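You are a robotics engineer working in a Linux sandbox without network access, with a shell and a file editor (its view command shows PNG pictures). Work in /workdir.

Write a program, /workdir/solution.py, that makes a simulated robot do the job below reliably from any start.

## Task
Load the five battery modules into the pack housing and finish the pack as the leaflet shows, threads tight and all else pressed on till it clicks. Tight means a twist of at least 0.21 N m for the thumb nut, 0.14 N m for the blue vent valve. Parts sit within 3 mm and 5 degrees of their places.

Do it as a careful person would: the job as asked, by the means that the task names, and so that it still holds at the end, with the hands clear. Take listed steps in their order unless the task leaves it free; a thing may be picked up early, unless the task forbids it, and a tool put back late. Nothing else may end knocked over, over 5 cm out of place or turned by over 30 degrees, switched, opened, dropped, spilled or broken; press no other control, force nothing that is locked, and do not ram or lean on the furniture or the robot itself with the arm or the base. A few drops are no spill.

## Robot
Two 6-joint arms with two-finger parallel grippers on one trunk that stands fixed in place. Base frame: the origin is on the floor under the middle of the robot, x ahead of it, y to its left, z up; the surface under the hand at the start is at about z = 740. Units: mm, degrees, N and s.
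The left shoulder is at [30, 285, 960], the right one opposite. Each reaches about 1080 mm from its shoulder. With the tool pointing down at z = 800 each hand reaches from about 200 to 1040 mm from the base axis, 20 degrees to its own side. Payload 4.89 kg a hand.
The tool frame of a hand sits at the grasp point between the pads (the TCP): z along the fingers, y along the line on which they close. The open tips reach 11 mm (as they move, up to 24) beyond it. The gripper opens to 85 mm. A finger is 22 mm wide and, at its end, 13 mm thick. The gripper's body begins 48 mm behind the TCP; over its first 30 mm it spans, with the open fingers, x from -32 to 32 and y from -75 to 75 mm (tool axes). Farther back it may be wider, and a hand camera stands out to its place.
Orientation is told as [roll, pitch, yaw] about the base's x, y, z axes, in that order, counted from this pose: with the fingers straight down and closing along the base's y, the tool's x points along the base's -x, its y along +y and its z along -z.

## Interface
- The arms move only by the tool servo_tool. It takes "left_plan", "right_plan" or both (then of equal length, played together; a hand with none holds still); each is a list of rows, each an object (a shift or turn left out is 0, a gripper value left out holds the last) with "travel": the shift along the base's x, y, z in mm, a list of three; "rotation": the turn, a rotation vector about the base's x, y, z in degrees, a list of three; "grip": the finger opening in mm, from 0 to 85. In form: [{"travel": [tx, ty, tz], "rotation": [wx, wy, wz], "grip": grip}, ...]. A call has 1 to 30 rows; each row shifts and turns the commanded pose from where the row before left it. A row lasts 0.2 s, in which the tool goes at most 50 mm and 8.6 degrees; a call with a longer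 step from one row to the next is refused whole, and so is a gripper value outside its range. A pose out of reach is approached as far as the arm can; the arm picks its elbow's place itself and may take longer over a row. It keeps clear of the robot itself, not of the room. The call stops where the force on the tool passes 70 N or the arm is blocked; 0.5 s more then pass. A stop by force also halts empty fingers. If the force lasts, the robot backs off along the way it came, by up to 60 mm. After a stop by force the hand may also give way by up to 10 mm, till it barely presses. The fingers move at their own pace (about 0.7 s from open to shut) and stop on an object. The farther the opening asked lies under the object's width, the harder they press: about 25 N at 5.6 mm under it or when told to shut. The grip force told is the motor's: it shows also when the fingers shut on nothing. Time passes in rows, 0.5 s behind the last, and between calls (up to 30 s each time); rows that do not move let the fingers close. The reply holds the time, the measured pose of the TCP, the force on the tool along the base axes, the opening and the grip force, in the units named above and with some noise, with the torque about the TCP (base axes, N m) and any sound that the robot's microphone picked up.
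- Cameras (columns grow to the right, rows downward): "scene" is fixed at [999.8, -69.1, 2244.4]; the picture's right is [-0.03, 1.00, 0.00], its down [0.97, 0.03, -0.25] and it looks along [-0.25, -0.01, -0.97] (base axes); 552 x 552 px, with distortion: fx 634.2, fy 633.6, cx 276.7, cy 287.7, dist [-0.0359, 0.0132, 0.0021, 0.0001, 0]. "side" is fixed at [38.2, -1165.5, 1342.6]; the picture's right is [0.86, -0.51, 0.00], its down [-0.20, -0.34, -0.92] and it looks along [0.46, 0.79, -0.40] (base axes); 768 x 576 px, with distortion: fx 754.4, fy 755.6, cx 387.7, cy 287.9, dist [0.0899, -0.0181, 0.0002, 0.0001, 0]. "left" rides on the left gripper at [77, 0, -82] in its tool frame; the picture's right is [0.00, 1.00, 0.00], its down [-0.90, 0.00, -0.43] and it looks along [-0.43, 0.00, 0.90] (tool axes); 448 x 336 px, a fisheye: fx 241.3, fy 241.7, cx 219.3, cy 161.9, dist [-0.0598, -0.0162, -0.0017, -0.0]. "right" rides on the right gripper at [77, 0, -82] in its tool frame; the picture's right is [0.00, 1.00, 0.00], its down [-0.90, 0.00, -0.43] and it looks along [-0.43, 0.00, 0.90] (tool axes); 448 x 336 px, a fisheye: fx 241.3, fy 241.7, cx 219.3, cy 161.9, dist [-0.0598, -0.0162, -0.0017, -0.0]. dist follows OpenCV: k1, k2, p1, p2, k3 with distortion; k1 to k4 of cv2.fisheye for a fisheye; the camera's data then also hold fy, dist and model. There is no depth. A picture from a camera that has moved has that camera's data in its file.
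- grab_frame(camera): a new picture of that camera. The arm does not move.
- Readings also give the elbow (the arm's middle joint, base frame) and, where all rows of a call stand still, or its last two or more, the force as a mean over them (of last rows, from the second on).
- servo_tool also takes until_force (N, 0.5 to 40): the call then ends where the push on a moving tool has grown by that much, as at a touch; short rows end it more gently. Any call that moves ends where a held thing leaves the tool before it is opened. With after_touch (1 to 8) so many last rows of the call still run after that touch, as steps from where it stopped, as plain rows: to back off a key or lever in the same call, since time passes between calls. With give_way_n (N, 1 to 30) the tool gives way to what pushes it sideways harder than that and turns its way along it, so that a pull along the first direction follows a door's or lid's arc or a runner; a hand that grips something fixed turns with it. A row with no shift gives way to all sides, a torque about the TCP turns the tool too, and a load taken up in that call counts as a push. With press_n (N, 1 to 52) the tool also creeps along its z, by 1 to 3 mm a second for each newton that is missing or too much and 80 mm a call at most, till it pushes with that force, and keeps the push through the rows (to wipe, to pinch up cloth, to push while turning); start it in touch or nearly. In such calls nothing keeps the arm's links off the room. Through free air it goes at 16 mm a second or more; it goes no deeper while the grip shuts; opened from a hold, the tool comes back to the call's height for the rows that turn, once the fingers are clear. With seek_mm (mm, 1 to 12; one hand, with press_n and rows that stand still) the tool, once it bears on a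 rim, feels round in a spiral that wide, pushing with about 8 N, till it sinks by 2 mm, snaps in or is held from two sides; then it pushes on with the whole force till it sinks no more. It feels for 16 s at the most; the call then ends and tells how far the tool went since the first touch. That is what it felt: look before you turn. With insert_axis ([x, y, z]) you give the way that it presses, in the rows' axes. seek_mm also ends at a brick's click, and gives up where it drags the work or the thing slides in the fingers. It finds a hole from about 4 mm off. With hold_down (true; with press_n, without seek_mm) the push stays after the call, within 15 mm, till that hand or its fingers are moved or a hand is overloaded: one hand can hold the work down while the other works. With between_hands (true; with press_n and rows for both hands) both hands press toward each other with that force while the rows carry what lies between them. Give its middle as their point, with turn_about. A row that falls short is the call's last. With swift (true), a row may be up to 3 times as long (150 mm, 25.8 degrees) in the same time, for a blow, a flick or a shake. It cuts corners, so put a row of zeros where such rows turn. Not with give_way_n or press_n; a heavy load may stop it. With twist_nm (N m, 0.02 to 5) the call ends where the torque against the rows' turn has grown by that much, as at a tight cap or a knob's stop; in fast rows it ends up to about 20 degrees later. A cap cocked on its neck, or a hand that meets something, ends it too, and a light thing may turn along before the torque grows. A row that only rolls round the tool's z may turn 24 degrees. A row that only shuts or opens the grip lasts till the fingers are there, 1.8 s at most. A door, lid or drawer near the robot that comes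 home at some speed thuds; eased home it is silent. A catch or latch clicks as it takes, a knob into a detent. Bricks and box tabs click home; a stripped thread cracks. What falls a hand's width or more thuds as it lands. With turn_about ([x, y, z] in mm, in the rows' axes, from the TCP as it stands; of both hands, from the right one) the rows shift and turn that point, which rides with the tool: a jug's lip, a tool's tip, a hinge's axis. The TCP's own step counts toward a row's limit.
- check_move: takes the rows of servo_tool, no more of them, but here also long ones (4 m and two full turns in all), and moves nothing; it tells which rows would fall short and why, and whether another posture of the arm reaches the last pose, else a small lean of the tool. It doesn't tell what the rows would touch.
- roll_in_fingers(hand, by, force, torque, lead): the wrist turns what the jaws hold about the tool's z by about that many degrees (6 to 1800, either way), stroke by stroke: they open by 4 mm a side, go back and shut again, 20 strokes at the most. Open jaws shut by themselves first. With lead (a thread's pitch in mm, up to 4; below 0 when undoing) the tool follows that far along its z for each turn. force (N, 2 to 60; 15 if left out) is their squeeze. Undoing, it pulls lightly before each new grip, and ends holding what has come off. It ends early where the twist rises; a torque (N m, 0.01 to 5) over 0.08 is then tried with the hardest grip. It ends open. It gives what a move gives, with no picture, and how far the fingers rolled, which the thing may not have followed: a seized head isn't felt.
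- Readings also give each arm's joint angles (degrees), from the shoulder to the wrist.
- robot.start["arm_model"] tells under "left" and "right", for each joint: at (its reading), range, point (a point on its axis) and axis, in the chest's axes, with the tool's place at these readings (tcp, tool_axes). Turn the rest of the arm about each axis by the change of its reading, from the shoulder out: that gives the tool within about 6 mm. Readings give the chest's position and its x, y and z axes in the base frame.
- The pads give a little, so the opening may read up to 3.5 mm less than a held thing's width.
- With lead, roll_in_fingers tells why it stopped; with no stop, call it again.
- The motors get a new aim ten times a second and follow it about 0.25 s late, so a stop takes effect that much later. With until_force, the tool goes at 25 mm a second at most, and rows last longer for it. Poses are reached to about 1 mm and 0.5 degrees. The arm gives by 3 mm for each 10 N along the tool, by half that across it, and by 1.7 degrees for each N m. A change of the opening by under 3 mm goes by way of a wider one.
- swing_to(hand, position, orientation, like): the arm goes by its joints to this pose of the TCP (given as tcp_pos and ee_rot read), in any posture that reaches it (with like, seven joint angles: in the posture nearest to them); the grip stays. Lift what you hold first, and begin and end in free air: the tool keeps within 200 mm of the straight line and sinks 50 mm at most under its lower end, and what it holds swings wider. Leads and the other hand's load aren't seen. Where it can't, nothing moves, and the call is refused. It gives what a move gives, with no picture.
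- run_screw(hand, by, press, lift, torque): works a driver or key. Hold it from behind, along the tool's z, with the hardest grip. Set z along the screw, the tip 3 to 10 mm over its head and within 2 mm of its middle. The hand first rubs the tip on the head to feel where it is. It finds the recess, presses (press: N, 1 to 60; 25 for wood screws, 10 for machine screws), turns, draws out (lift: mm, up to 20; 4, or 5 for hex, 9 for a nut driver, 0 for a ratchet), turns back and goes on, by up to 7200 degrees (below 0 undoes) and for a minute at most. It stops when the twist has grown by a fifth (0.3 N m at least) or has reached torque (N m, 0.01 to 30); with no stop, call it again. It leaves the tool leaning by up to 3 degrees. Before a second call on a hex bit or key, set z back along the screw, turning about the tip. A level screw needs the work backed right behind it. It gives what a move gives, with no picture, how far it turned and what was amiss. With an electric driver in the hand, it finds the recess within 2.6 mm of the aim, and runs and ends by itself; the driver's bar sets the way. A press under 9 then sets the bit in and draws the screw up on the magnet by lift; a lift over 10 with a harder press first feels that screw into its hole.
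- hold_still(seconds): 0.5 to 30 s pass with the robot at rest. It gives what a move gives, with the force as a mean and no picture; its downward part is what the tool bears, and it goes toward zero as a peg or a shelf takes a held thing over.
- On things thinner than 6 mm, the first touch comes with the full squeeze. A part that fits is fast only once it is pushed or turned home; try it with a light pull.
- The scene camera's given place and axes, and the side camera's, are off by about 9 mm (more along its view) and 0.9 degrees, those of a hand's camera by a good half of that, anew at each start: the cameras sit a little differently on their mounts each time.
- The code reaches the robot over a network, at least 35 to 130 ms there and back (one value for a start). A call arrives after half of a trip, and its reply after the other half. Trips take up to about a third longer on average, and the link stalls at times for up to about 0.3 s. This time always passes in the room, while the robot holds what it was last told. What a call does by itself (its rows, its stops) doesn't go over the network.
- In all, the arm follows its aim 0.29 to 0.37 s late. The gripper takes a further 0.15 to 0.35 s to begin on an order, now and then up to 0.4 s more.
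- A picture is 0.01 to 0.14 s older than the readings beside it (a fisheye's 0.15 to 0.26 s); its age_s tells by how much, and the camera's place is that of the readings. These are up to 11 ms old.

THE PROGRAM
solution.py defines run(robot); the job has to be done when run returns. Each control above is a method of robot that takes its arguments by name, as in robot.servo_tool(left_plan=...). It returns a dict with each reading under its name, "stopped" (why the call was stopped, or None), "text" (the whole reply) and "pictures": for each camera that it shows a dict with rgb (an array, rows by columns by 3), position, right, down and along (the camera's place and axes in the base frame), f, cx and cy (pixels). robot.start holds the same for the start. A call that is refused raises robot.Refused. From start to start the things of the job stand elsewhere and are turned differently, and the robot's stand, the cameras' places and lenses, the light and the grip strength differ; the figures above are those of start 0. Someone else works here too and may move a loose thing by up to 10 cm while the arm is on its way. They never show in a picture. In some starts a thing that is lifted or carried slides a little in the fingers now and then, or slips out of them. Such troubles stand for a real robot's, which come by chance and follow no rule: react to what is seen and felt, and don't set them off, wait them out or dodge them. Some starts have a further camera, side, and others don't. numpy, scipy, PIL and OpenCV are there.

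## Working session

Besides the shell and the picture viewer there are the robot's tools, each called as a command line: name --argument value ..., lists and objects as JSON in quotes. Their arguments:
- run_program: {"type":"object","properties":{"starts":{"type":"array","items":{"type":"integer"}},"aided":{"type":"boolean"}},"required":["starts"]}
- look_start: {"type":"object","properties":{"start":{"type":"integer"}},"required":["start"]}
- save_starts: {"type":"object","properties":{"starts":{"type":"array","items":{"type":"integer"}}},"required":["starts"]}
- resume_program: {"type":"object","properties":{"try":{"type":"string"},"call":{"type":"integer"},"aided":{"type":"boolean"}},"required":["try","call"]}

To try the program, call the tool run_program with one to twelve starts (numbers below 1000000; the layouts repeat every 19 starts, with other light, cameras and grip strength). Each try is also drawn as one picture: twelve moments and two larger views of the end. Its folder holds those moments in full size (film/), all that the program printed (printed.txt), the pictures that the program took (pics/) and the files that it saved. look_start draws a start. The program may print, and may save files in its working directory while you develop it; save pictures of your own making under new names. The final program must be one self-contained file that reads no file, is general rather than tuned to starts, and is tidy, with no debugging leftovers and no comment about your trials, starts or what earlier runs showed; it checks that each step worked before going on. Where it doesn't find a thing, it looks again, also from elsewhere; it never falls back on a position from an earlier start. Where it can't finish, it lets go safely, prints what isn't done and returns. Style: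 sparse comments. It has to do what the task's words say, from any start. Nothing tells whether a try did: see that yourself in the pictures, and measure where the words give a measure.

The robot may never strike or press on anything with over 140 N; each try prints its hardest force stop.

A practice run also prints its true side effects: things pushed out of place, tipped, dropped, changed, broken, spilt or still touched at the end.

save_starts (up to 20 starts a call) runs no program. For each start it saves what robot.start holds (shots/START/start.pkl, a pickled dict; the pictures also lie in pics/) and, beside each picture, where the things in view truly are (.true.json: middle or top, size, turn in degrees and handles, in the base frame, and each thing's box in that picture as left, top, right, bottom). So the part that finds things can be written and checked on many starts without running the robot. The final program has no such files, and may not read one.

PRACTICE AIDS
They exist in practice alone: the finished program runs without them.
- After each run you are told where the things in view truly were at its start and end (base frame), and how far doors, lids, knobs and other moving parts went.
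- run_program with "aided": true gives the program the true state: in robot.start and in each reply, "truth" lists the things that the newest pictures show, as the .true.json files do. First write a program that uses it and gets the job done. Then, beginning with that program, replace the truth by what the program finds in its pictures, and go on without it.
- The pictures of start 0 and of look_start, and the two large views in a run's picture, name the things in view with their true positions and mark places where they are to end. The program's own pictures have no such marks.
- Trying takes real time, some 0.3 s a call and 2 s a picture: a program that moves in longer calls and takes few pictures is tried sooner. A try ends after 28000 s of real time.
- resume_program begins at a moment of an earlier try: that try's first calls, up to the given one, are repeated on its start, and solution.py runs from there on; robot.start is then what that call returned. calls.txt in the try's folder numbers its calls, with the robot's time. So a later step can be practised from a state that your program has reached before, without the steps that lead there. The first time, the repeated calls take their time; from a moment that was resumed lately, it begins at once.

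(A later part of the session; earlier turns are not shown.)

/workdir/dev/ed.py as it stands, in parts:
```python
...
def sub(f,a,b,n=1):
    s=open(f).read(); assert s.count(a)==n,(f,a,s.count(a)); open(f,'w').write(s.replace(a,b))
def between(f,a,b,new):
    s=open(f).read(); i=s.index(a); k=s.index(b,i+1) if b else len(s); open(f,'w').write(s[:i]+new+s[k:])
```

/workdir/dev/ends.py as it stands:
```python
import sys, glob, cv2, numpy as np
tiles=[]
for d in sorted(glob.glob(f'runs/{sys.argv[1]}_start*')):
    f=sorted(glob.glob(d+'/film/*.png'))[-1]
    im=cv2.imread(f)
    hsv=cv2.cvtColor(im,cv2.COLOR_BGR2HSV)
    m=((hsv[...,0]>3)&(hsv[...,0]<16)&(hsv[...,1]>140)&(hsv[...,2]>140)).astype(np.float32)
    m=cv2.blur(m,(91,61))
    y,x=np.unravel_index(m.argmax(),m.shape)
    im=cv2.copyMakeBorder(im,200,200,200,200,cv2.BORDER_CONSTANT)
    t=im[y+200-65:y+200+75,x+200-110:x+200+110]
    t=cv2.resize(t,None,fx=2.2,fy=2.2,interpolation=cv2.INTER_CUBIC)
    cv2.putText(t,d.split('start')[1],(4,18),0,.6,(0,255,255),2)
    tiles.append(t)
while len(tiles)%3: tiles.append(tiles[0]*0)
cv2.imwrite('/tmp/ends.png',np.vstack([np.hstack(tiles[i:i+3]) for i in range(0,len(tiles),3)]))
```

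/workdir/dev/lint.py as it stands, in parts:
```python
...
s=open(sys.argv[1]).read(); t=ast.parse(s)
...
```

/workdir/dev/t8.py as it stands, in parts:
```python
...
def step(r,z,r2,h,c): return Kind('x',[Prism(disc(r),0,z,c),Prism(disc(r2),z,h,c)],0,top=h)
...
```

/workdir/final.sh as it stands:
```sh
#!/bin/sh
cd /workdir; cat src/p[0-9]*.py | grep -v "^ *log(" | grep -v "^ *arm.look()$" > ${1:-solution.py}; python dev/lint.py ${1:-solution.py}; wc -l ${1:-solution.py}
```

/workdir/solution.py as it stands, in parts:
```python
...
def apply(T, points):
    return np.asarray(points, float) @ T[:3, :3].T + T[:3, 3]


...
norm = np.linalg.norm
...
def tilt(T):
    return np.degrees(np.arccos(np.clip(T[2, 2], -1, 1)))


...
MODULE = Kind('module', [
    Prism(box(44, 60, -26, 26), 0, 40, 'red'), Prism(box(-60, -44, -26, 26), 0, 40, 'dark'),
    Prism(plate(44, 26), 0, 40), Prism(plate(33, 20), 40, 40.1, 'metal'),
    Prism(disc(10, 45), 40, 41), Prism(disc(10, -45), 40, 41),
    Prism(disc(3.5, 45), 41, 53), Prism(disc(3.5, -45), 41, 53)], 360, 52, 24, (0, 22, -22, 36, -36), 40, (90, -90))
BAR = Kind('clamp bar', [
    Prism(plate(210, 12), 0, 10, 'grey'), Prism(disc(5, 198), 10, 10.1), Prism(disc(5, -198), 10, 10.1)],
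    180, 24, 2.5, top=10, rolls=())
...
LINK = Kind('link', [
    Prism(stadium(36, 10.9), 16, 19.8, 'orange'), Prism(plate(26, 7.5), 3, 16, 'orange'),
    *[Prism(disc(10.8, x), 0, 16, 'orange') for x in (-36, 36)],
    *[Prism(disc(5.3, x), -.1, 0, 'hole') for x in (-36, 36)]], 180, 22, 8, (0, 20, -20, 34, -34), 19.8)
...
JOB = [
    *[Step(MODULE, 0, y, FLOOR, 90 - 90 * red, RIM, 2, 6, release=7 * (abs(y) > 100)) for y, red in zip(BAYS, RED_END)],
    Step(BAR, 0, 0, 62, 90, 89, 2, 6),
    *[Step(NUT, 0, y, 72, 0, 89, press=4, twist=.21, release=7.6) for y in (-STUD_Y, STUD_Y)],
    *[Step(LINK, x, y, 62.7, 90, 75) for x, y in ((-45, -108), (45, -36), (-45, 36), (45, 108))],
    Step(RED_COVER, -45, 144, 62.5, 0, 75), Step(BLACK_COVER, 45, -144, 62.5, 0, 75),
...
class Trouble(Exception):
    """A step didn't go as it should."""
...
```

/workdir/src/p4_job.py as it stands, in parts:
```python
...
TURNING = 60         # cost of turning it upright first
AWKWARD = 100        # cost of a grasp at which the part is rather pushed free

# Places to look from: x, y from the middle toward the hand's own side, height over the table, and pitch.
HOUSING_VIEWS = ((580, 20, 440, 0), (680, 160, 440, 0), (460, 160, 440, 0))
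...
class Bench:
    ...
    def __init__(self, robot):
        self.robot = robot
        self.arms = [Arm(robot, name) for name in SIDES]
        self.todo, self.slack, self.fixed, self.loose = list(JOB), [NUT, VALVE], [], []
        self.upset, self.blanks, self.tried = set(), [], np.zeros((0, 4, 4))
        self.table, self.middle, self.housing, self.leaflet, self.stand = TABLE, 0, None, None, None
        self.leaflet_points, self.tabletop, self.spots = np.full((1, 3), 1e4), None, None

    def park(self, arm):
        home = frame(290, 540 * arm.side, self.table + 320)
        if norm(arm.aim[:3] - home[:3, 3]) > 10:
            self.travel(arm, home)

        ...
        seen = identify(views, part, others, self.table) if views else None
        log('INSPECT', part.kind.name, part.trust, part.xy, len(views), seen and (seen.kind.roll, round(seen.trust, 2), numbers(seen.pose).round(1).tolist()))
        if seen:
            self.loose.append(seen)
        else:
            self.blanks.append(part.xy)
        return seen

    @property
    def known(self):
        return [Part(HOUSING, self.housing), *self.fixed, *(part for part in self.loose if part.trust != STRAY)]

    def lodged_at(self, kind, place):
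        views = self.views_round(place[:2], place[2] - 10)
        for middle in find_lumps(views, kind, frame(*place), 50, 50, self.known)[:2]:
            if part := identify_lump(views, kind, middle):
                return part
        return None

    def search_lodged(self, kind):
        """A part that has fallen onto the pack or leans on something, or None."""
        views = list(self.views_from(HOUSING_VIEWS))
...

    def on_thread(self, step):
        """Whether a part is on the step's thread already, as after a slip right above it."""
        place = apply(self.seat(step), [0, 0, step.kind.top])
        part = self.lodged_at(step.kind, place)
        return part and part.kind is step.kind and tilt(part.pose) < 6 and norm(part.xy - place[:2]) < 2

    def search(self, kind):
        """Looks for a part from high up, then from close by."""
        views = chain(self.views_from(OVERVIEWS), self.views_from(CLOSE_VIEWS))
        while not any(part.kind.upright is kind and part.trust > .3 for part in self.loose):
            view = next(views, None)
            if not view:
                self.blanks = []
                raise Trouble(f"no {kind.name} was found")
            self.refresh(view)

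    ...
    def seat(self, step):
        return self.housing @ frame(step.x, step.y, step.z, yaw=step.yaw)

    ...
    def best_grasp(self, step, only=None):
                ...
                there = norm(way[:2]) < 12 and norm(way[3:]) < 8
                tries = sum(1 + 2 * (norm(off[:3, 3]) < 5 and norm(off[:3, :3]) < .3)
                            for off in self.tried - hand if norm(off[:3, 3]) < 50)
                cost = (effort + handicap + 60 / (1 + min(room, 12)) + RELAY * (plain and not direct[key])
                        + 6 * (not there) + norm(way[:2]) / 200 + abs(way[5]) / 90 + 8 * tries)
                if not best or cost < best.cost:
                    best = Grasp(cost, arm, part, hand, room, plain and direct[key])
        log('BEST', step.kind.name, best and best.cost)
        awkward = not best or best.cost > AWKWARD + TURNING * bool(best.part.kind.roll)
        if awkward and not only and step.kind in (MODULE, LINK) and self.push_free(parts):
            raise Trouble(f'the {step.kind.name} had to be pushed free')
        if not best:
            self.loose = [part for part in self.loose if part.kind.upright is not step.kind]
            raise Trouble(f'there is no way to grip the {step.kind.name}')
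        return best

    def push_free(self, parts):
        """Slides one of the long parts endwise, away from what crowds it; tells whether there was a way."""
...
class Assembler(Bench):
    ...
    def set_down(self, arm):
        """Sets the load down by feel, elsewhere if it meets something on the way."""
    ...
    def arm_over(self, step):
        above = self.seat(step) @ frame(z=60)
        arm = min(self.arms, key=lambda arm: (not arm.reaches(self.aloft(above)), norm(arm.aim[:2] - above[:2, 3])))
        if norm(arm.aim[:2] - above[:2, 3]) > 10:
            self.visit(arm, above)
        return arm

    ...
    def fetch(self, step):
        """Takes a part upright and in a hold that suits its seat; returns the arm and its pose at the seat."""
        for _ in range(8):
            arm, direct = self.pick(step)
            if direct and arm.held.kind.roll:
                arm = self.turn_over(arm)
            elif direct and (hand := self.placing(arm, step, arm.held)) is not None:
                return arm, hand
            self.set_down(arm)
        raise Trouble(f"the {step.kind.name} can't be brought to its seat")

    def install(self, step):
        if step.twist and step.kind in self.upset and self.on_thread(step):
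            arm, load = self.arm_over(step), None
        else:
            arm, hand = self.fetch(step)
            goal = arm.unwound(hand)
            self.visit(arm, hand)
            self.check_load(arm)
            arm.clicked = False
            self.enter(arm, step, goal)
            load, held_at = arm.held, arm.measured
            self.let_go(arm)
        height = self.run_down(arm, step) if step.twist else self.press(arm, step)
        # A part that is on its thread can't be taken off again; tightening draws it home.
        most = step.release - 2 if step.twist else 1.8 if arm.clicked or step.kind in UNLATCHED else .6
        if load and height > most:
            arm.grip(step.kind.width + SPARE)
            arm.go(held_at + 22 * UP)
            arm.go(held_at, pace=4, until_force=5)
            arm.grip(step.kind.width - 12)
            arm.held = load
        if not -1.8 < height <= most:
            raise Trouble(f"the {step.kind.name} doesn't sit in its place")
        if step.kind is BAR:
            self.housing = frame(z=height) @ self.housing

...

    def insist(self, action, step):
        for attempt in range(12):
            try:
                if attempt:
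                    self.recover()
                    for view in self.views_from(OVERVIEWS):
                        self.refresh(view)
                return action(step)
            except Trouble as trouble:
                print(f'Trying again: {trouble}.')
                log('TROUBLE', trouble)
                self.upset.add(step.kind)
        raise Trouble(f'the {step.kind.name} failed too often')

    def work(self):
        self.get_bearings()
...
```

```bash
cd /workdir && cat > /tmp/e.py <<'EOF'
import sys; sys.path.insert(0,'/workdir/dev')
from ed import *
sub(j,"AWKWARD = 100        # cost of a grasp at which the part is rather pushed free\n","AWKWARD = 100        # cost of a grasp at which the part is rather pushed free\nPATIENCE = 600       # seconds after which a step isn't begun anew\n")
sub(j,"        self.upset, self.blanks, self.tried = set(), [], np.zeros((0, 4, 4))\n","        self.upset, self.missing, self.pushed = set(), set(), set()\n        self.blanks, self.tried, self.begun = [], np.zeros((0, 4, 4)), 0\n")
sub(j,"    def park(self, arm):\n","    @property\n    def clock(self):\n        return max(float(arm.reply['t']) for arm in self.arms)\n\n    def park(self, arm):\n")
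sub(j,"                self.blanks = []\n                raise Trouble(f\"no {kind.name} was found\")","                self.blanks = []\n                self.missing.add(kind)\n                raise Trouble(f'no {kind.name} was found')")
sub(j,"""        awkward = not best or best.cost > AWKWARD + TURNING * bool(best.part.kind.roll)
        if awkward and not only and step.kind in (MODULE, LINK) and self.push_free(parts):
""","""        awkward = not best or best.cost > AWKWARD + TURNING * bool(best.part.kind.roll) and step not in self.pushed
        if awkward and not only and step.kind in (MODULE, LINK) and self.push_free(parts):
            self.pushed.add(step)
""")
between(j,"    def on_thread(self, step):","    def search(self, kind):",'''    def fell_in(self, step):
        """Whether a lost part may lie in its own seat; one that clicks is felt for there when it shows nowhere."""
        if step.twist or step.kind is BAR:
            place = apply(self.seat(step), [0, 0, step.kind.top])
            part = self.lodged_at(step.kind, place)
            return part and part.kind is step.kind and tilt(part.pose) < 6 and norm(part.xy - place[:2]) < 2
        missing = step.kind in self.missing
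        self.missing.discard(step.kind)
        return missing and step.kind is not MODULE

''')
sub(j,"""        if step.twist and step.kind in self.upset and self.on_thread(step):
            arm, load = self.arm_over(step), None
""","""        if step.kind in self.upset and self.fell_in(step):
            arm, load = self.arm_over(step), None
            arm.clicked = False
""")
sub(j,"""            self.set_down(arm)
        raise Trouble(f"the {step.kind.name} can't be brought to its seat")""","""            self.set_down(arm)
            if self.clock > self.begun + PATIENCE:
                break
        raise Trouble(f"the {step.kind.name} can't be brought to its seat")""")
sub(j,"    def insist(self, action, step):\n","    def insist(self, action, step):\n        self.begun = self.clock\n")
sub(j,"""                self.upset.add(step.kind)
        raise Trouble(f'the {step.kind.name} failed too often')""","""                self.upset.add(step.kind)
            if self.clock > self.begun + PATIENCE:
                break
        raise Trouble(f'the {step.kind.name} failed too often')""")
sub(j,"print(f'Trying again: {trouble}.')","print(f'Setback: {trouble}.')")
EOF
python /tmp/e.py && ./final.sh && cp -r src src_v038 && diff /tmp/p4_037.py src/p4_job.py | grep -c '^[<>]'; grep -nE "log\(|open\(|pickle|truth" solution.py; python - <<'EOF'
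import pickle,glob,types,importlib.util
sp=importlib.util.spec_from_file_location('s','/workdir/solution.py'); s=importlib.util.module_from_spec(sp); 
import sys; sys.modules['s']=s; sp.loader.exec_module(s)
st=pickle.load(open(sorted(glob.glob('/workdir/shots/*/start.pkl'))[0],'rb'))
a=s.Assembler(types.SimpleNamespace(start=st)); print('clock',a.clock, s.JOB[0] in a.pushed); a.pushed.add(s.JOB[0]); print(s.JOB[0] in a.pushed, s.JOB[1] in a.pushed)
a.missing.add(s.RED_COVER); print(a.fell_in(s.JOB[12]),a.fell_in(s.JOB[12]),a.fell_in(s.JOB[0]))
a.insist(lambda st:print('ok'), s.JOB[0])
EOF
rm -rf __pycache__
```

```text
undefined set()
unused {'run', '__post_init__', '__init__', '_'} unused attrs set()
unknown self attrs {'z1', 'z0'}
long []
1716 solution.py
38
364:        blueness = np.log(rgb[:, 2] / rgb[:, 0])
405:        relative = np.log(rgb / 110)
409:        r, g, b = np.moveaxis(np.log(rgb / table), -1, 0)
clock 0.0 False
True False
True False False
ok
```

run_program --starts '[119,120,121,122,123,124,125,126,127,128]'

```text
start 119: the program ran to its end; ended at 1524 s after 920 calls; force stops 0; side effects: none; picture: runs/038_start119/film.png
truly, at the start (base frame, mm): small battery module middle [524.0, 403.0, 766.0], turned -4.0 degrees; small battery module middle [628.0, 391.0, 766.0], turned -4.0 degrees; small battery module middle [718.0, 394.0, 766.0], turned -162.0 degrees; small battery module middle [543.0, -273.0, 766.0], turned 6.0 degrees; small battery module middle [620.0, -268.0, 766.0], turned 1.0 degrees; black clamp bar middle [765.0, 54.0, 757.0], turned -91.0 degrees; thumb nut middle [818.0, 323.0, 749.0], turned -150.0 degrees; thumb nut middle [828.0, 251.0, 749.0], turned 39.0 degrees; orange busbar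 link middle [852.0, -372.0, 750.0], turned -17.0 degrees; orange busbar link middle [759.0, -385.0, 750.0], turned -114.0 degrees; orange busbar link middle [820.0, -269.0, 750.0], turned -63.0 degrees; orange busbar link middle [844.0, 11.0, 750.0], turned -65.0 degrees; red pole cover middle [823.0, 123.0, 751.0], turned -91.0 degrees; black pole cover middle [745.0, -260.0, 751.0], turned 124.0 degrees; yellow coolant cap middle [487.0, 246.0, 751.0], turned 11.0 degrees; yellow coolant cap middle [767.0, 494.0, 751.0], turned -163.0 degrees
truly, at the end (base frame, mm): small battery module middle [585.0, -74.0, 788.0], turned -90.0 degrees; small battery module middle [585.0, 70.0, 788.0], turned -90.0 degrees; small battery module middle [585.0, -2.0, 788.0], turned 90.0 degrees; small battery module middle [584.0, 143.0, 788.0], turned 90.0 degrees; small battery module middle [584.0, 214.0, 788.0], turned -90.0 degrees; black clamp bar middle [585.0, 70.0, 807.0], turned -90.0 degrees; thumb nut middle [585.0, -128.0, 821.0], turned -155.0 degrees; thumb nut middle [585.0, 268.0, 821.0], turned -50.0 degrees; orange busbar link middle [630.0, 34.0, 813.0], turned -90.0 degrees; orange busbar link middle [630.0, 178.0, 813.0], turned -90.0 degrees; orange busbar link middle [540.0, 106.0, 813.0], turned -90.0 degrees; orange busbar link middle [540.0, -38.0, 813.0], turned -90.0 degrees; red pole cover middle [540.0, 214.0, 814.0], turned -92.0 degrees; black pole cover middle [630.0, -74.0, 814.0], turned 124.0 degrees; yellow coolant cap middle [684.0, -55.0, 795.0], turned 11.0 degrees; yellow coolant cap middle [684.0, -112.0, 794.0], turned -164.0 degrees
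Setback: the module slid in the fingers.
The pack is done.

start 120: the program ran to its end; ended at 2140 s after 1219 calls; force stops 0; side effects: none; picture: runs/038_start120/film.png
truly, at the start (base frame, mm): small battery module middle [436.0, 275.0, 766.0], turned 88.0 degrees; small battery module middle [461.0, 416.0, 766.0], turned 160.0 degrees; small battery module middle [600.0, 359.0, 766.0], turned 178.0 degrees; small battery module middle [512.0, -386.0, 766.0], turned 86.0 degrees; small battery module middle [535.0, -298.0, 766.0], turned 79.0 degrees; black clamp bar middle [670.0, 12.0, 757.0], turned -91.0 degrees; thumb nut middle [699.0, 298.0, 749.0], turned 40.0 degrees; thumb nut middle [751.0, -15.0, 749.0], turned -57.0 degrees; orange busbar link middle [815.0, -399.0, 750.0], turned 51.0 degrees; orange busbar link middle [692.0, -445.0, 750.0], turned 43.0 degrees; orange busbar link middle [827.0, -282.0, 750.0], turned 42.0 degrees; orange busbar link middle [744.0, -192.0, 750.0], turned -88.0 degrees; red pole cover middle [741.0, 74.0, 751.0], turned 168.0 degrees; black pole cover middle [763.0, -95.0, 751.0], turned 9.0 degrees; yellow coolant cap middle [768.0, 348.0, 751.0], turned -63.0 degrees; yellow coolant cap middle [725.0, 143.0, 751.0], turned -19.0 degrees
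truly, at the end (base frame, mm): small battery module middle [485.0, 164.0, 788.0], turned -90.0 degrees; small battery module middle [485.0, -124.0, 788.0], turned -90.0 degrees; small battery module middle [485.0, 20.0, 788.0], turned -90.0 degrees; small battery module middle [485.0, -52.0, 788.0], turned 90.0 degrees; small battery module middle [485.0, 92.0, 788.0], turned 90.0 degrees; black clamp bar middle [484.0, 20.0, 807.0], turned -90.0 degrees; thumb nut middle [485.0, 218.0, 821.0], turned -52.0 degrees; thumb nut middle [485.0, -178.0, 821.0], turned -67.0 degrees; orange busbar link middle [530.0, 128.0, 813.0], turned -90.0 degrees; orange busbar link middle [530.0, -16.0, 813.0], turned 90.0 degrees; orange busbar link middle [440.0, 56.0, 813.0], turned 90.0 degrees; orange busbar link middle [440.0, -88.0, 813.0], turned -90.0 degrees; red pole cover middle [440.0, 164.0, 814.0], turned 107.0 degrees; black pole cover middle [530.0, -124.0, 814.0], turned 9.0 degrees; yellow coolant cap middle [584.0, -105.0, 794.0], turned -63.0 degrees; yellow coolant cap middle [584.0, -162.0, 794.0], turned -49.0 degrees
Setback: the module slid in the fingers.
Setback: stopped in row 2 (right hand): the held thing left the tool; the commanded pose is now the measured one.
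Setback: stopped in row 4 (right hand): the held thing left the tool; the commanded pose is now the measured one.
Setback: the controller slid in the fingers.
The pack is done.

start 121: the program ran to its end; ended at 1982 s after 1174 calls; force stops 0; side effects: none; picture: runs/038_start121/film.png
truly, at the start (base frame, mm): small battery module middle [517.0, 350.0, 766.0], turned -13.0 degrees; small battery module middle [624.0, 328.0, 766.0], turned 7.0 degrees; small battery module middle [813.0, 505.0, 766.0], turned 23.0 degrees; small battery module middle [699.0, -399.0, 766.0], turned 87.0 degrees; small battery module middle [877.0, -287.0, 766.0], turned -83.0 degrees; black clamp bar middle [770.0, -18.0, 757.0], turned -95.0 degrees; thumb nut middle [811.0, 291.0, 749.0], turned 172.0 degrees; thumb nut middle [860.0, 119.0, 749.0], turned -129.0 degrees; orange busbar link middle [608.0, -295.0, 750.0], turned 135.0 degrees; orange busbar link middle [819.0, -450.0, 750.0], turned -84.0 degrees; orange busbar link middle [569.0, -403.0, 750.0], turned -87.0 degrees; orange busbar link middle [885.0, -35.0, 750.0], turned -106.0 degrees; red pole cover middle [750.0, 300.0, 751.0], turned 150.0 degrees; black pole cover middle [696.0, 278.0, 751.0], turned 19.0 degrees; yellow coolant cap middle [877.0, 353.0, 751.0], turned -98.0 degrees; yellow coolant cap middle [861.0, 263.0, 751.0], turned 146.0 degrees
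truly, at the end (base frame, mm): small battery module middle [585.0, -123.0, 788.0], turned -90.0 degrees; small battery module middle [585.0, 20.0, 788.0], turned -90.0 degrees; small battery module middle [584.0, 92.0, 788.0], turned 90.0 degrees; small battery module middle [585.0, -52.0, 788.0], turned 90.0 degrees; small battery module middle [585.0, 164.0, 788.0], turned -90.0 degrees; black clamp bar middle [584.0, 20.0, 807.0], turned -90.0 degrees; thumb nut middle [585.0, -178.0, 821.0], turned 160.0 degrees; thumb nut middle [585.0, 218.0, 821.0], turned 156.0 degrees; orange busbar link middle [540.0, 56.0, 813.0], turned 90.0 degrees; orange busbar link middle [630.0, -16.0, 813.0], turned -90.0 degrees; orange busbar link middle [540.0, -88.0, 813.0], turned -90.0 degrees; orange busbar link middle [630.0, 128.0, 813.0], turned -90.0 degrees; red pole cover middle [540.0, 164.0, 814.0], turned 148.0 degrees; black pole cover middle [630.0, -124.0, 814.0], turned -42.0 degrees; yellow coolant cap middle [684.0, -105.0, 794.0], turned -99.0 degrees; yellow coolant cap middle [684.0, -162.0, 794.0], turned 115.0 degrees
Setback: the module slid in the fingers.
Setback: the link doesn't go into its seat.
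Setback: the service plug slid in the fingers.
The pack is done.

start 122: the program ran to its end; ended at 2623 s after 1443 calls; force stops 0; side effects: none; picture: runs/038_start122/film.png
truly, at the start (base frame, mm): small battery module middle [645.0, 407.0, 766.0], turned -175.0 degrees; small battery module middle [634.0, 231.0, 766.0], turned 29.0 degrees; small battery module middle [745.0, 215.0, 766.0], turned -176.0 degrees; small battery module middle [583.0, -434.0, 766.0], turned -2.0 degrees; small battery module middle [698.0, -399.0, 766.0], turned -65.0 degrees; black clamp bar middle [808.0, -77.0, 757.0], turned -92.0 degrees; thumb nut middle [862.0, 99.0, 749.0], turned -147.0 degrees; thumb nut middle [1032.0, -264.0, 749.0], turned 112.0 degrees; orange busbar link middle [950.0, -301.0, 750.0], turned -134.0 degrees; orange busbar link middle [846.0, -472.0, 750.0], turned 154.0 degrees; orange busbar link middle [978.0, -519.0, 750.0], turned 75.0 degrees; orange busbar link middle [699.0, -617.0, 750.0], turned 166.0 degrees; red pole cover middle [887.0, 219.0, 751.0], turned -11.0 degrees; black pole cover middle [819.0, -381.0, 751.0], turned 96.0 degrees; yellow coolant cap middle [882.0, 157.0, 751.0], turned 165.0 degrees; yellow coolant cap middle [869.0, 326.0, 751.0], turned 124.0 degrees
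truly, at the end (base frame, mm): small battery module middle [635.0, -152.0, 788.0], turned 90.0 degrees; small battery module middle [635.0, -79.0, 788.0], turned -90.0 degrees; small battery module middle [635.0, 65.0, 788.0], turned -90.0 degrees; small battery module middle [635.0, -8.0, 788.0], turned 90.0 degrees; small battery module middle [635.0, -224.0, 788.0], turned -90.0 degrees; black clamp bar middle [634.0, -81.0, 807.0], turned -90.0 degrees; thumb nut middle [635.0, -278.0, 821.0], turned -105.0 degrees; thumb nut middle [635.0, 118.0, 821.0], turned 52.0 degrees; orange busbar link middle [590.0, -188.0, 813.0], turned -90.0 degrees; orange busbar link middle [680.0, -116.0, 813.0], turned 90.0 degrees; orange busbar link middle [680.0, 28.0, 813.0], turned 90.0 degrees; orange busbar link middle [590.0, -44.0, 813.0], turned 90.0 degrees; red pole cover middle [590.0, 64.0, 814.0], turned -41.0 degrees; black pole cover middle [680.0, -224.0, 814.0], turned 96.0 degrees; yellow coolant cap middle [734.0, -262.0, 794.0], turned -90.0 degrees; yellow coolant cap middle [734.0, -205.0, 794.0], turned -176.0 degrees
Setback: stopped in row 5 (right hand): the held thing left the tool; the commanded pose is now the measured one.
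Setback: the module slid in the fingers.
Setback: the module slid in the fingers.
Setback: the thumb nut slid in the fingers.
Setback: the red pole cover wasn't where it had been seen.
Setback: stopped in row 7 (right hand): the held thing left the tool; the commanded pose is now the measured one.
The pack is done.

start 123: the program ran to its end; ended at 1649 s after 972 calls; force stops 0; side effects: none; picture: runs/038_start123/film.png
truly, at the start (base frame, mm): small battery module middle [485.0, 263.0, 766.0], turned -152.0 degrees; small battery module middle [576.0, 299.0, 766.0], turned 0.0 degrees; small battery module middle [659.0, 330.0, 766.0], turned -165.0 degrees; small battery module middle [474.0, -371.0, 766.0], turned 1.0 degrees; small battery module middle [548.0, -366.0, 766.0], turned -1.0 degrees; black clamp bar middle [712.0, -20.0, 757.0], turned -89.0 degrees; thumb nut middle [752.0, 269.0, 749.0], turned 167.0 degrees; thumb nut middle [779.0, -38.0, 749.0], turned 155.0 degrees; orange busbar link middle [433.0, -203.0, 750.0], turned 101.0 degrees; orange busbar link middle [603.0, -492.0, 750.0], turned 21.0 degrees; orange busbar link middle [796.0, -306.0, 750.0], turned 86.0 degrees; orange busbar link middle [632.0, -338.0, 750.0], turned -51.0 degrees; red pole cover middle [678.0, 449.0, 751.0], turned 68.0 degrees; black pole cover middle [783.0, -182.0, 751.0], turned 168.0 degrees; yellow coolant cap middle [801.0, 201.0, 751.0], turned -50.0 degrees; yellow coolant cap middle [775.0, 19.0, 751.0], turned 61.0 degrees
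truly, at the end (base frame, mm): small battery module middle [535.0, -174.0, 788.0], turned -90.0 degrees; small battery module middle [535.0, -103.0, 788.0], turned 90.0 degrees; small battery module middle [535.0, -30.0, 788.0], turned -90.0 degrees; small battery module middle [534.0, 43.0, 788.0], turned 90.0 degrees; small battery module middle [534.0, 114.0, 788.0], turned -90.0 degrees; black clamp bar middle [534.0, -30.0, 807.0], turned -90.0 degrees; thumb nut middle [535.0, 168.0, 821.0], turned 89.0 degrees; thumb nut middle [535.0, -228.0, 821.0], turned 143.0 degrees; orange busbar link middle [580.0, 78.0, 813.0], turned 90.0 degrees; orange busbar link middle [490.0, -138.0, 813.0], turned 90.0 degrees; orange busbar link middle [490.0, 6.0, 813.0], turned 90.0 degrees; orange busbar link middle [580.0, -66.0, 813.0], turned -90.0 degrees; red pole cover middle [490.0, 114.0, 814.0], turned 70.0 degrees; black pole cover middle [580.0, -174.0, 814.0], turned 169.0 degrees; yellow coolant cap middle [634.0, -155.0, 794.0], turned -29.0 degrees; yellow coolant cap middle [634.0, -212.0, 794.0], turned 61.0 degrees
Setback: the arm fell short.
Setback: stopped in row 9 (right hand): the held thing left the tool; the commanded pose is now the measured one.
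The pack is done.

start 124: the program ran to its end; ended at 1868 s after 1130 calls; force stops 0; side effects: none; picture: runs/038_start124/film.png
truly, at the start (base frame, mm): small battery module middle [428.0, 329.0, 766.0], turned -29.0 degrees; small battery module middle [522.0, 322.0, 766.0], turned 1.0 degrees; small battery module middle [633.0, 352.0, 766.0], turned 180.0 degrees; small battery module middle [451.0, -413.0, 766.0], turned -120.0 degrees; small battery module middle [779.0, -417.0, 766.0], turned -32.0 degrees; black clamp bar middle [666.0, -50.0, 757.0], turned -88.0 degrees; thumb nut middle [741.0, 215.0, 749.0], turned 41.0 degrees; thumb nut middle [783.0, -288.0, 749.0], turned -155.0 degrees; orange busbar link middle [543.0, -425.0, 750.0], turned 91.0 degrees; orange busbar link middle [639.0, -343.0, 750.0], turned -4.0 degrees; orange busbar link middle [724.0, -547.0, 750.0], turned 9.0 degrees; orange busbar link middle [719.0, -230.0, 750.0], turned -95.0 degrees; red pole cover middle [726.0, -140.0, 751.0], turned -91.0 degrees; black pole cover middle [765.0, -70.0, 751.0], turned -8.0 degrees; yellow coolant cap middle [840.0, 263.0, 751.0], turned -122.0 degrees; yellow coolant cap middle [456.0, 216.0, 751.0], turned -140.0 degrees
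truly, at the end (base frame, mm): small battery module middle [484.0, -175.0, 788.0], turned -90.0 degrees; small battery module middle [485.0, -30.0, 788.0], turned -90.0 degrees; small battery module middle [485.0, 42.0, 788.0], turned 90.0 degrees; small battery module middle [485.0, 114.0, 788.0], turned -90.0 degrees; small battery module middle [485.0, -102.0, 788.0], turned 90.0 degrees; black clamp bar middle [484.0, -30.0, 807.0], turned -90.0 degrees; thumb nut middle [485.0, -228.0, 821.0], turned 29.0 degrees; thumb nut middle [485.0, 168.0, 821.0], turned 122.0 degrees; orange busbar link middle [530.0, -66.0, 813.0], turned 90.0 degrees; orange busbar link middle [440.0, 6.0, 813.0], turned -90.0 degrees; orange busbar link middle [530.0, 78.0, 813.0], turned 90.0 degrees; orange busbar link middle [440.0, -138.0, 813.0], turned -90.0 degrees; red pole cover middle [440.0, 114.0, 814.0], turned -121.0 degrees; black pole cover middle [530.0, -174.0, 814.0], turned -7.0 degrees; yellow coolant cap middle [584.0, -212.0, 794.0], turned -121.0 degrees; yellow coolant cap middle [584.0, -155.0, 795.0], turned -156.0 degrees
Setback: stopped in row 9 (right hand): the held thing left the tool; the commanded pose is now the measured one.
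Setback: the fingers met something over the coolant cap.
Setback: the coolant cap wasn't where it had been seen.
Setback: the controller slid in the fingers.
The pack is done.

start 125: the program ran to its end; ended at 1616 s after 1028 calls; force stops 0; side effects: pk link1 on the floor; picture: runs/038_start125/film.png
truly, at the start (base frame, mm): small battery module middle [432.0, 366.0, 766.0], turned 177.0 degrees; small battery module middle [519.0, 410.0, 766.0], turned 173.0 degrees; small battery module middle [600.0, 394.0, 766.0], turned -3.0 degrees; small battery module middle [553.0, -351.0, 766.0], turned -9.0 degrees; small battery module middle [664.0, -317.0, 766.0], turned -91.0 degrees; black clamp bar middle [660.0, 20.0, 757.0], turned -90.0 degrees; thumb nut middle [717.0, 70.0, 749.0], turned -89.0 degrees; thumb nut middle [781.0, -102.0, 749.0], turned -61.0 degrees; orange busbar link middle [451.0, -317.0, 750.0], turned 44.0 degrees; orange busbar link middle [757.0, -486.0, 750.0], turned -160.0 degrees; orange busbar link middle [694.0, -399.0, 750.0], turned 155.0 degrees; orange busbar link middle [772.0, -286.0, 750.0], turned 93.0 degrees; red pole cover middle [713.0, 193.0, 751.0], turned 115.0 degrees; black pole cover middle [739.0, -47.0, 751.0], turned -133.0 degrees; yellow coolant cap middle [771.0, 16.0, 751.0], turned -172.0 degrees; yellow coolant cap middle [773.0, 281.0, 751.0], turned -136.0 degrees
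truly, at the end (base frame, mm): small battery module middle [485.0, 20.0, 788.0], turned -90.0 degrees; small battery module middle [485.0, 164.0, 788.0], turned -90.0 degrees; small battery module middle [484.0, 92.0, 788.0], turned 90.0 degrees; small battery module middle [485.0, -52.0, 788.0], turned 90.0 degrees; small battery module middle [485.0, -124.0, 788.0], turned -90.0 degrees; black clamp bar middle [484.0, 20.0, 807.0], turned -90.0 degrees; thumb nut middle [485.0, -178.0, 821.0], turned -110.0 degrees; thumb nut middle [485.0, 218.0, 821.0], turned -138.0 degrees; orange busbar link middle [440.0, -88.0, 813.0], turned 90.0 degrees; orange busbar link middle [594.0, -650.0, 10.0], turned 100.0 degrees; orange busbar link middle [440.0, 56.0, 813.0], turned 90.0 degrees; orange busbar link middle [530.0, -16.0, 813.0], turned 90.0 degrees; red pole cover middle [713.0, 193.0, 751.0], turned 115.0 degrees; black pole cover middle [739.0, -47.0, 751.0], turned -133.0 degrees; yellow coolant cap middle [771.0, 16.0, 751.0], turned -172.0 degrees; yellow coolant cap middle [773.0, 281.0, 751.0], turned -136.0 degrees
Setback: stopped in row 3 (right hand): the held thing left the tool; the commanded pose is now the measured one.
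Setback: no link was found.
Setback: the link doesn't sit in its place.
Setback: no link was found.
Setback: the link doesn't sit in its place.
Setback: no link was found.
Setback: the link doesn't sit in its place.
Setback: no link was found.
Giving up: the link failed too often.
Not done: fit 1 x link, fit 1 x red pole cover, fit 1 x black pole cover, fit 2 x coolant cap, fit 1 x vent valve, fit 1 x controller, fit 1 x service plug, tighten each vent valve.

start 126: the program ran to its end; ended at 1468 s after 877 calls; force stops 0; side effects: none; picture: runs/038_start126/film.png
truly, at the start (base frame, mm): small battery module middle [577.0, 407.0, 766.0], turned 2.0 degrees; small battery module middle [671.0, 440.0, 766.0], turned -13.0 degrees; small battery module middle [764.0, 415.0, 766.0], turned 3.0 degrees; small battery module middle [564.0, -269.0, 766.0], turned 5.0 degrees; small battery module middle [714.0, -307.0, 766.0], turned 14.0 degrees; black clamp bar middle [810.0, 70.0, 757.0], turned -90.0 degrees; thumb nut middle [866.0, 98.0, 749.0], turned -100.0 degrees; thumb nut middle [882.0, -26.0, 749.0], turned -44.0 degrees; orange busbar link middle [660.0, -191.0, 750.0], turned -24.0 degrees; orange busbar link middle [817.0, -235.0, 750.0], turned -127.0 degrees; orange busbar link middle [1022.0, -191.0, 750.0], turned -53.0 degrees; orange busbar link middle [870.0, -116.0, 750.0], turned -89.0 degrees; red pole cover middle [869.0, 47.0, 751.0], turned -90.0 degrees; black pole cover middle [870.0, 177.0, 751.0], turned -64.0 degrees; yellow coolant cap middle [873.0, 306.0, 751.0], turned 178.0 degrees; yellow coolant cap middle [949.0, 392.0, 751.0], turned -21.0 degrees
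truly, at the end (base frame, mm): small battery module middle [635.0, 70.0, 788.0], turned -90.0 degrees; small battery module middle [635.0, 142.0, 788.0], turned 90.0 degrees; small battery module middle [635.0, 214.0, 788.0], turned -90.0 degrees; small battery module middle [635.0, -74.0, 788.0], turned -90.0 degrees; small battery module middle [635.0, -2.0, 788.0], turned 90.0 degrees; black clamp bar middle [635.0, 71.0, 807.0], turned -90.0 degrees; thumb nut middle [635.0, -128.0, 821.0], turned -114.0 degrees; thumb nut middle [635.0, 268.0, 821.0], turned -103.0 degrees; orange busbar link middle [590.0, 106.0, 813.0], turned -90.0 degrees; orange busbar link middle [590.0, -38.0, 813.0], turned -90.0 degrees; orange busbar link middle [680.0, 178.0, 813.0], turned 90.0 degrees; orange busbar link middle [680.0, 34.0, 813.0], turned -90.0 degrees; red pole cover middle [590.0, 214.0, 814.0], turned -89.0 degrees; black pole cover middle [680.0, -74.0, 814.0], turned -65.0 degrees; yellow coolant cap middle [734.0, -112.0, 794.0], turned 179.0 degrees; yellow coolant cap middle [734.0, -55.0, 794.0], turned -22.0 degrees
The pack is done.

start 127: the program ran to its end; ended at 1664 s after 1004 calls; force stops 0; side effects: none; picture: runs/038_start127/film.png
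truly, at the start (base frame, mm): small battery module middle [562.0, 322.0, 766.0], turned -169.0 degrees; small battery module middle [677.0, 330.0, 766.0], turned 167.0 degrees; small battery module middle [794.0, 293.0, 766.0], turned -5.0 degrees; small battery module middle [584.0, -341.0, 766.0], turned 18.0 degrees; small battery module middle [714.0, -421.0, 766.0], turned 113.0 degrees; black clamp bar middle [807.0, -36.0, 757.0], turned -91.0 degrees; thumb nut middle [880.0, 100.0, 749.0], turned -171.0 degrees; thumb nut middle [867.0, 47.0, 749.0], turned -124.0 degrees; orange busbar link middle [586.0, -480.0, 750.0], turned 36.0 degrees; orange busbar link middle [738.0, -538.0, 750.0], turned 141.0 degrees; orange busbar link middle [847.0, -512.0, 750.0], turned 55.0 degrees; orange busbar link middle [899.0, -176.0, 750.0], turned 106.0 degrees; red pole cover middle [990.0, 195.0, 751.0], turned 129.0 degrees; black pole cover middle [755.0, -336.0, 751.0], turned -76.0 degrees; yellow coolant cap middle [919.0, -87.0, 751.0], turned 163.0 degrees; yellow coolant cap middle [1010.0, 277.0, 751.0], turned 17.0 degrees
truly, at the end (base frame, mm): small battery module middle [634.0, -30.0, 788.0], turned -90.0 degrees; small battery module middle [635.0, 42.0, 788.0], turned 90.0 degrees; small battery module middle [635.0, 114.0, 788.0], turned -90.0 degrees; small battery module middle [635.0, -174.0, 788.0], turned -90.0 degrees; small battery module middle [635.0, -102.0, 788.0], turned 90.0 degrees; black clamp bar middle [634.0, -29.0, 807.0], turned -90.0 degrees; thumb nut middle [635.0, -228.0, 821.0], turned 171.0 degrees; thumb nut middle [635.0, 168.0, 821.0], turned 157.0 degrees; orange busbar link middle [590.0, -138.0, 813.0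], turned 90.0 degrees; orange busbar link middle [680.0, 78.0, 813.0], turned 90.0 degrees; orange busbar link middle [590.0, 6.0, 813.0], turned 90.0 degrees; orange busbar link middle [680.0, -66.0, 813.0], turned 90.0 degrees; red pole cover middle [590.0, 114.0, 814.0], turned 129.0 degrees; black pole cover middle [680.0, -174.0, 814.0], turned -74.0 degrees; yellow coolant cap middle [734.0, -212.0, 795.0], turned 163.0 degrees; yellow coolant cap middle [734.0, -155.0, 795.0], turned 17.0 degrees
Setback: stopped in row 1 (left hand): the held thing left the tool; the commanded pose is now the measured one.
The pack is done.

start 128: the program ran to its end; ended at 1568 s after 913 calls; force stops 0; side effects: none; picture: runs/038_start128/film.png
truly, at the start (base frame, mm): small battery module middle [656.0, 343.0, 766.0], turned -177.0 degrees; small battery module middle [500.0, 347.0, 766.0], turned -21.0 degrees; small battery module middle [672.0, 230.0, 766.0], turned 85.0 degrees; small battery module middle [488.0, -406.0, 766.0], turned 19.0 degrees; small battery module middle [627.0, -348.0, 766.0], turned -2.0 degrees; black clamp bar middle [710.0, -39.0, 757.0], turned -88.0 degrees; thumb nut middle [771.0, -6.0, 749.0], turned 3.0 degrees; thumb nut middle [778.0, -117.0, 749.0], turned -55.0 degrees; orange busbar link middle [715.0, -479.0, 750.0], turned 127.0 degrees; orange busbar link middle [730.0, -323.0, 750.0], turned -68.0 degrees; orange busbar link middle [807.0, -445.0, 750.0], turned 101.0 degrees; orange busbar link middle [844.0, -308.0, 750.0], turned -83.0 degrees; red pole cover middle [755.0, 370.0, 751.0], turned -121.0 degrees; black pole cover middle [814.0, -174.0, 751.0], turned 48.0 degrees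; yellow coolant cap middle [832.0, -10.0, 751.0], turned -103.0 degrees; yellow coolant cap middle [572.0, 222.0, 751.0], turned -86.0 degrees
truly, at the end (base frame, mm): small battery module middle [535.0, -30.0, 788.0], turned -90.0 degrees; small battery module middle [535.0, -101.0, 788.0], turned 90.0 degrees; small battery module middle [534.0, 42.0, 788.0], turned 90.0 degrees; small battery module middle [535.0, -174.0, 788.0], turned -90.0 degrees; small battery module middle [534.0, 113.0, 788.0], turned -90.0 degrees; black clamp bar middle [535.0, -29.0, 807.0], turned -90.0 degrees; thumb nut middle [535.0, -228.0, 821.0], turned -18.0 degrees; thumb nut middle [535.0, 168.0, 821.0], turned -126.0 degrees; orange busbar link middle [490.0, 6.0, 813.0], turned 90.0 degrees; orange busbar link middle [490.0, -138.0, 813.0], turned -90.0 degrees; orange busbar link middle [580.0, 78.0, 813.0], turned 90.0 degrees; orange busbar link middle [580.0, -66.0, 813.0], turned -90.0 degrees; red pole cover middle [490.0, 114.0, 814.0], turned -121.0 degrees; black pole cover middle [580.0, -174.0, 814.0], turned 48.0 degrees; yellow coolant cap middle [634.0, -212.0, 794.0], turned -105.0 degrees; yellow coolant cap middle [634.0, -155.0, 794.0], turned -70.0 degrees
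Setback: the link wasn't where it had been seen.
The pack is done.
```

```bash
cd /workdir && cmp solution.py runs/038_start119/solution.py && echo same; python dev/ends.py 038; head -3 runs/038_start125/calls.txt | cut -c1-200; grep -n -B3 -A2 "left the tool" runs/038_start125/calls.txt | cut -c1-260 | head -12; for d in runs/038_start*; do echo "$d snap $(grep -c snap $d/calls.txt) drops $(grep -c 'left the tool' $d/printed.txt) slid $(grep -c 'slid in' $d/printed.txt)"; done; ls runs/038_start125 runs/038_start125/film; ls runs/038_start125/pics | tail -3
```

```text
same
1 3.2 s servo_tool
2 6.0 s servo_tool
3 7.2 s servo_tool
runs/038_start119 snap 0 drops 0 slid 1
runs/038_start120 snap 0 drops 2 slid 2
runs/038_start121 snap 0 drops 0 slid 2
runs/038_start122 snap 0 drops 2 slid 3
runs/038_start123 snap 0 drops 1 slid 0
runs/038_start124 snap 0 drops 1 slid 1
runs/038_start125 snap 0 drops 1 slid 0
runs/038_start126 snap 0 drops 0 slid 0
runs/038_start127 snap 0 drops 1 slid 0
runs/038_start128 snap 0 drops 0 slid 0
runs/038_start125:
calls.txt
film
film.png
pics
printed.txt
solution.py

runs/038_start125/film:
00_0s.png
01_52s.png
02_99s.png
03_188s.png
04_263s.png
05_406s.png
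06_557s.png
07_807s.png
08_943s.png
09_1162s.png
10_1360s.png
11_1616s.png
996_left.png
999_left.json
999_left.png
```

View /tmp/ends.png

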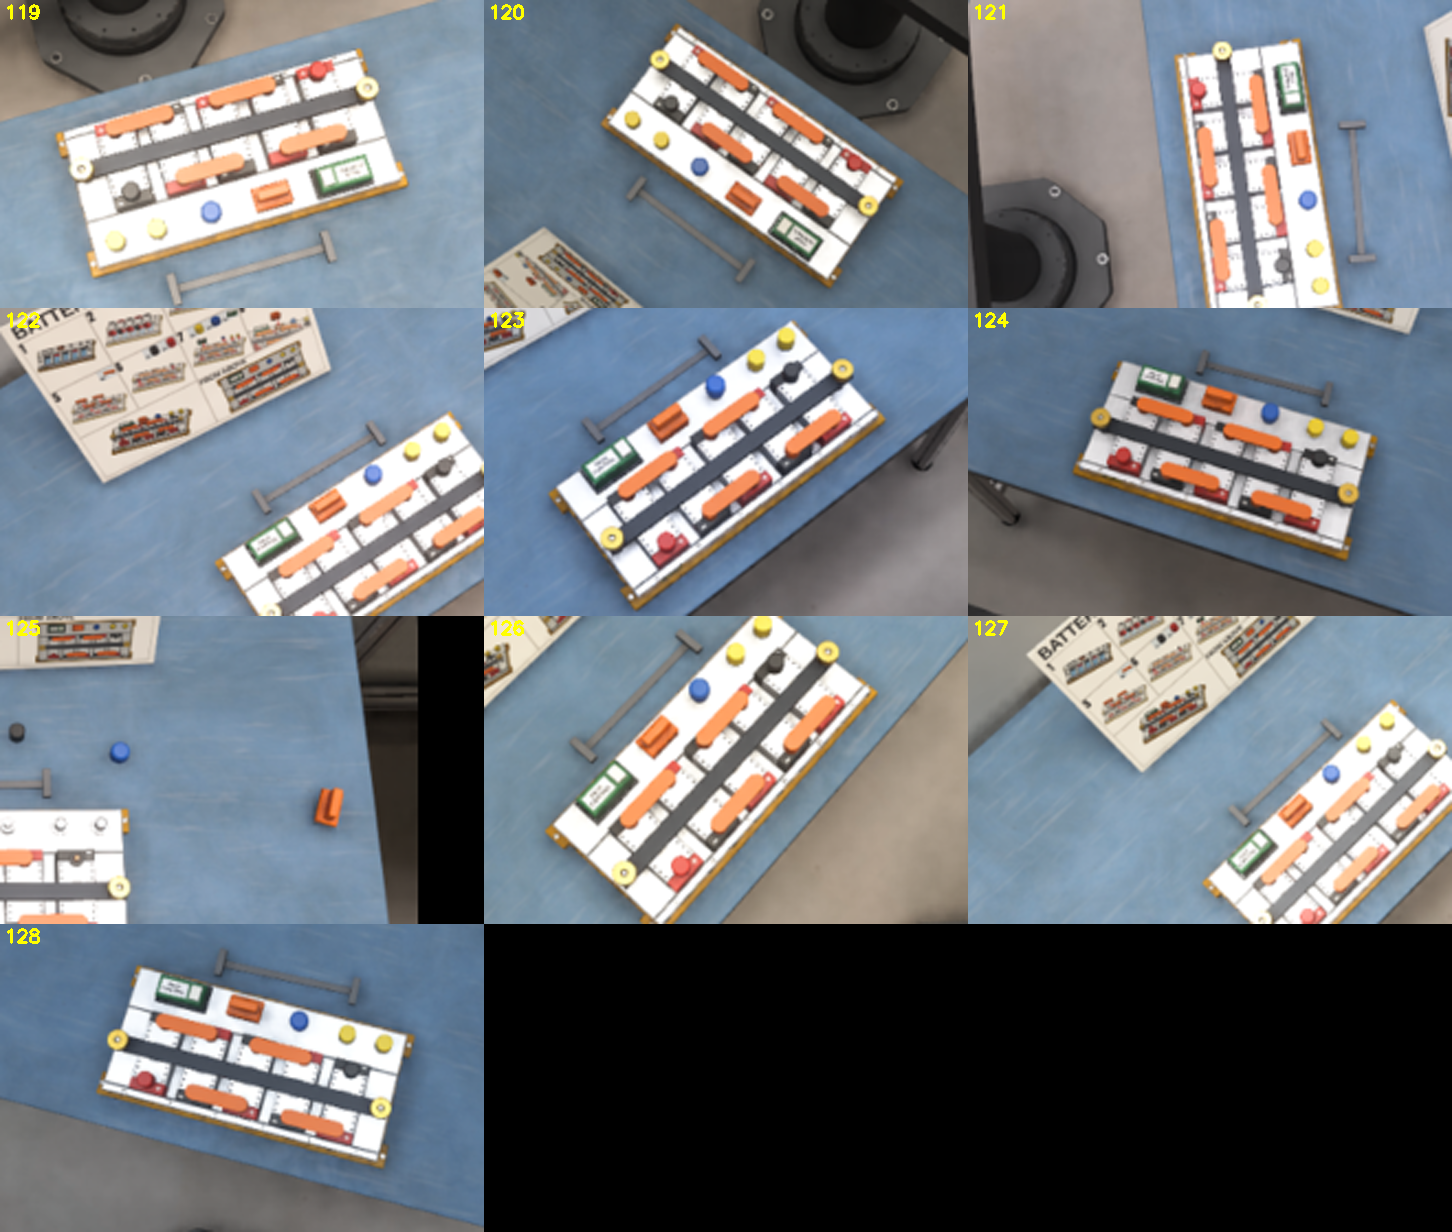

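View /workdir/runs/038_start125/film.png

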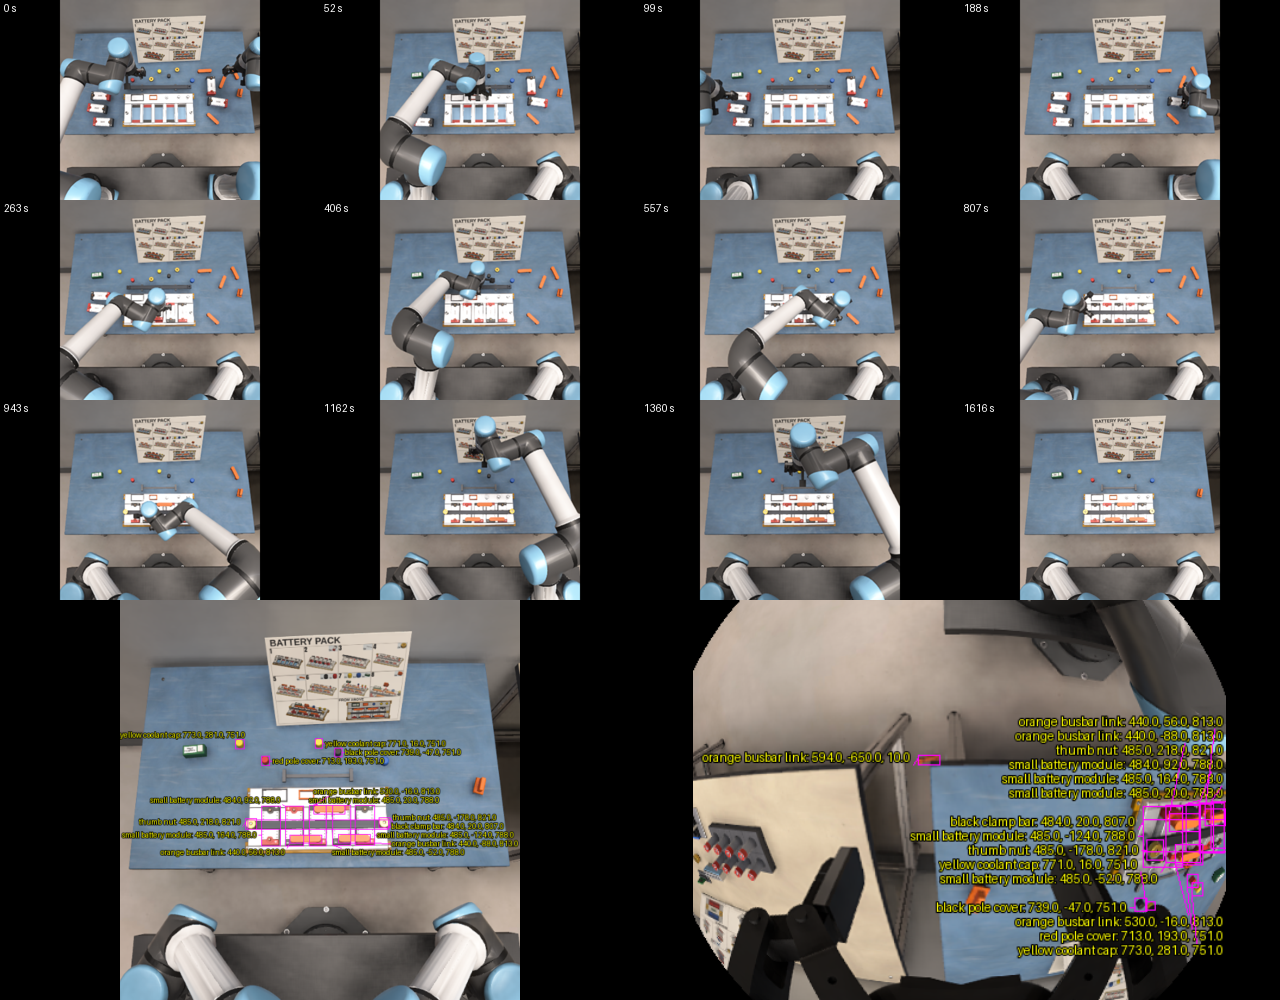

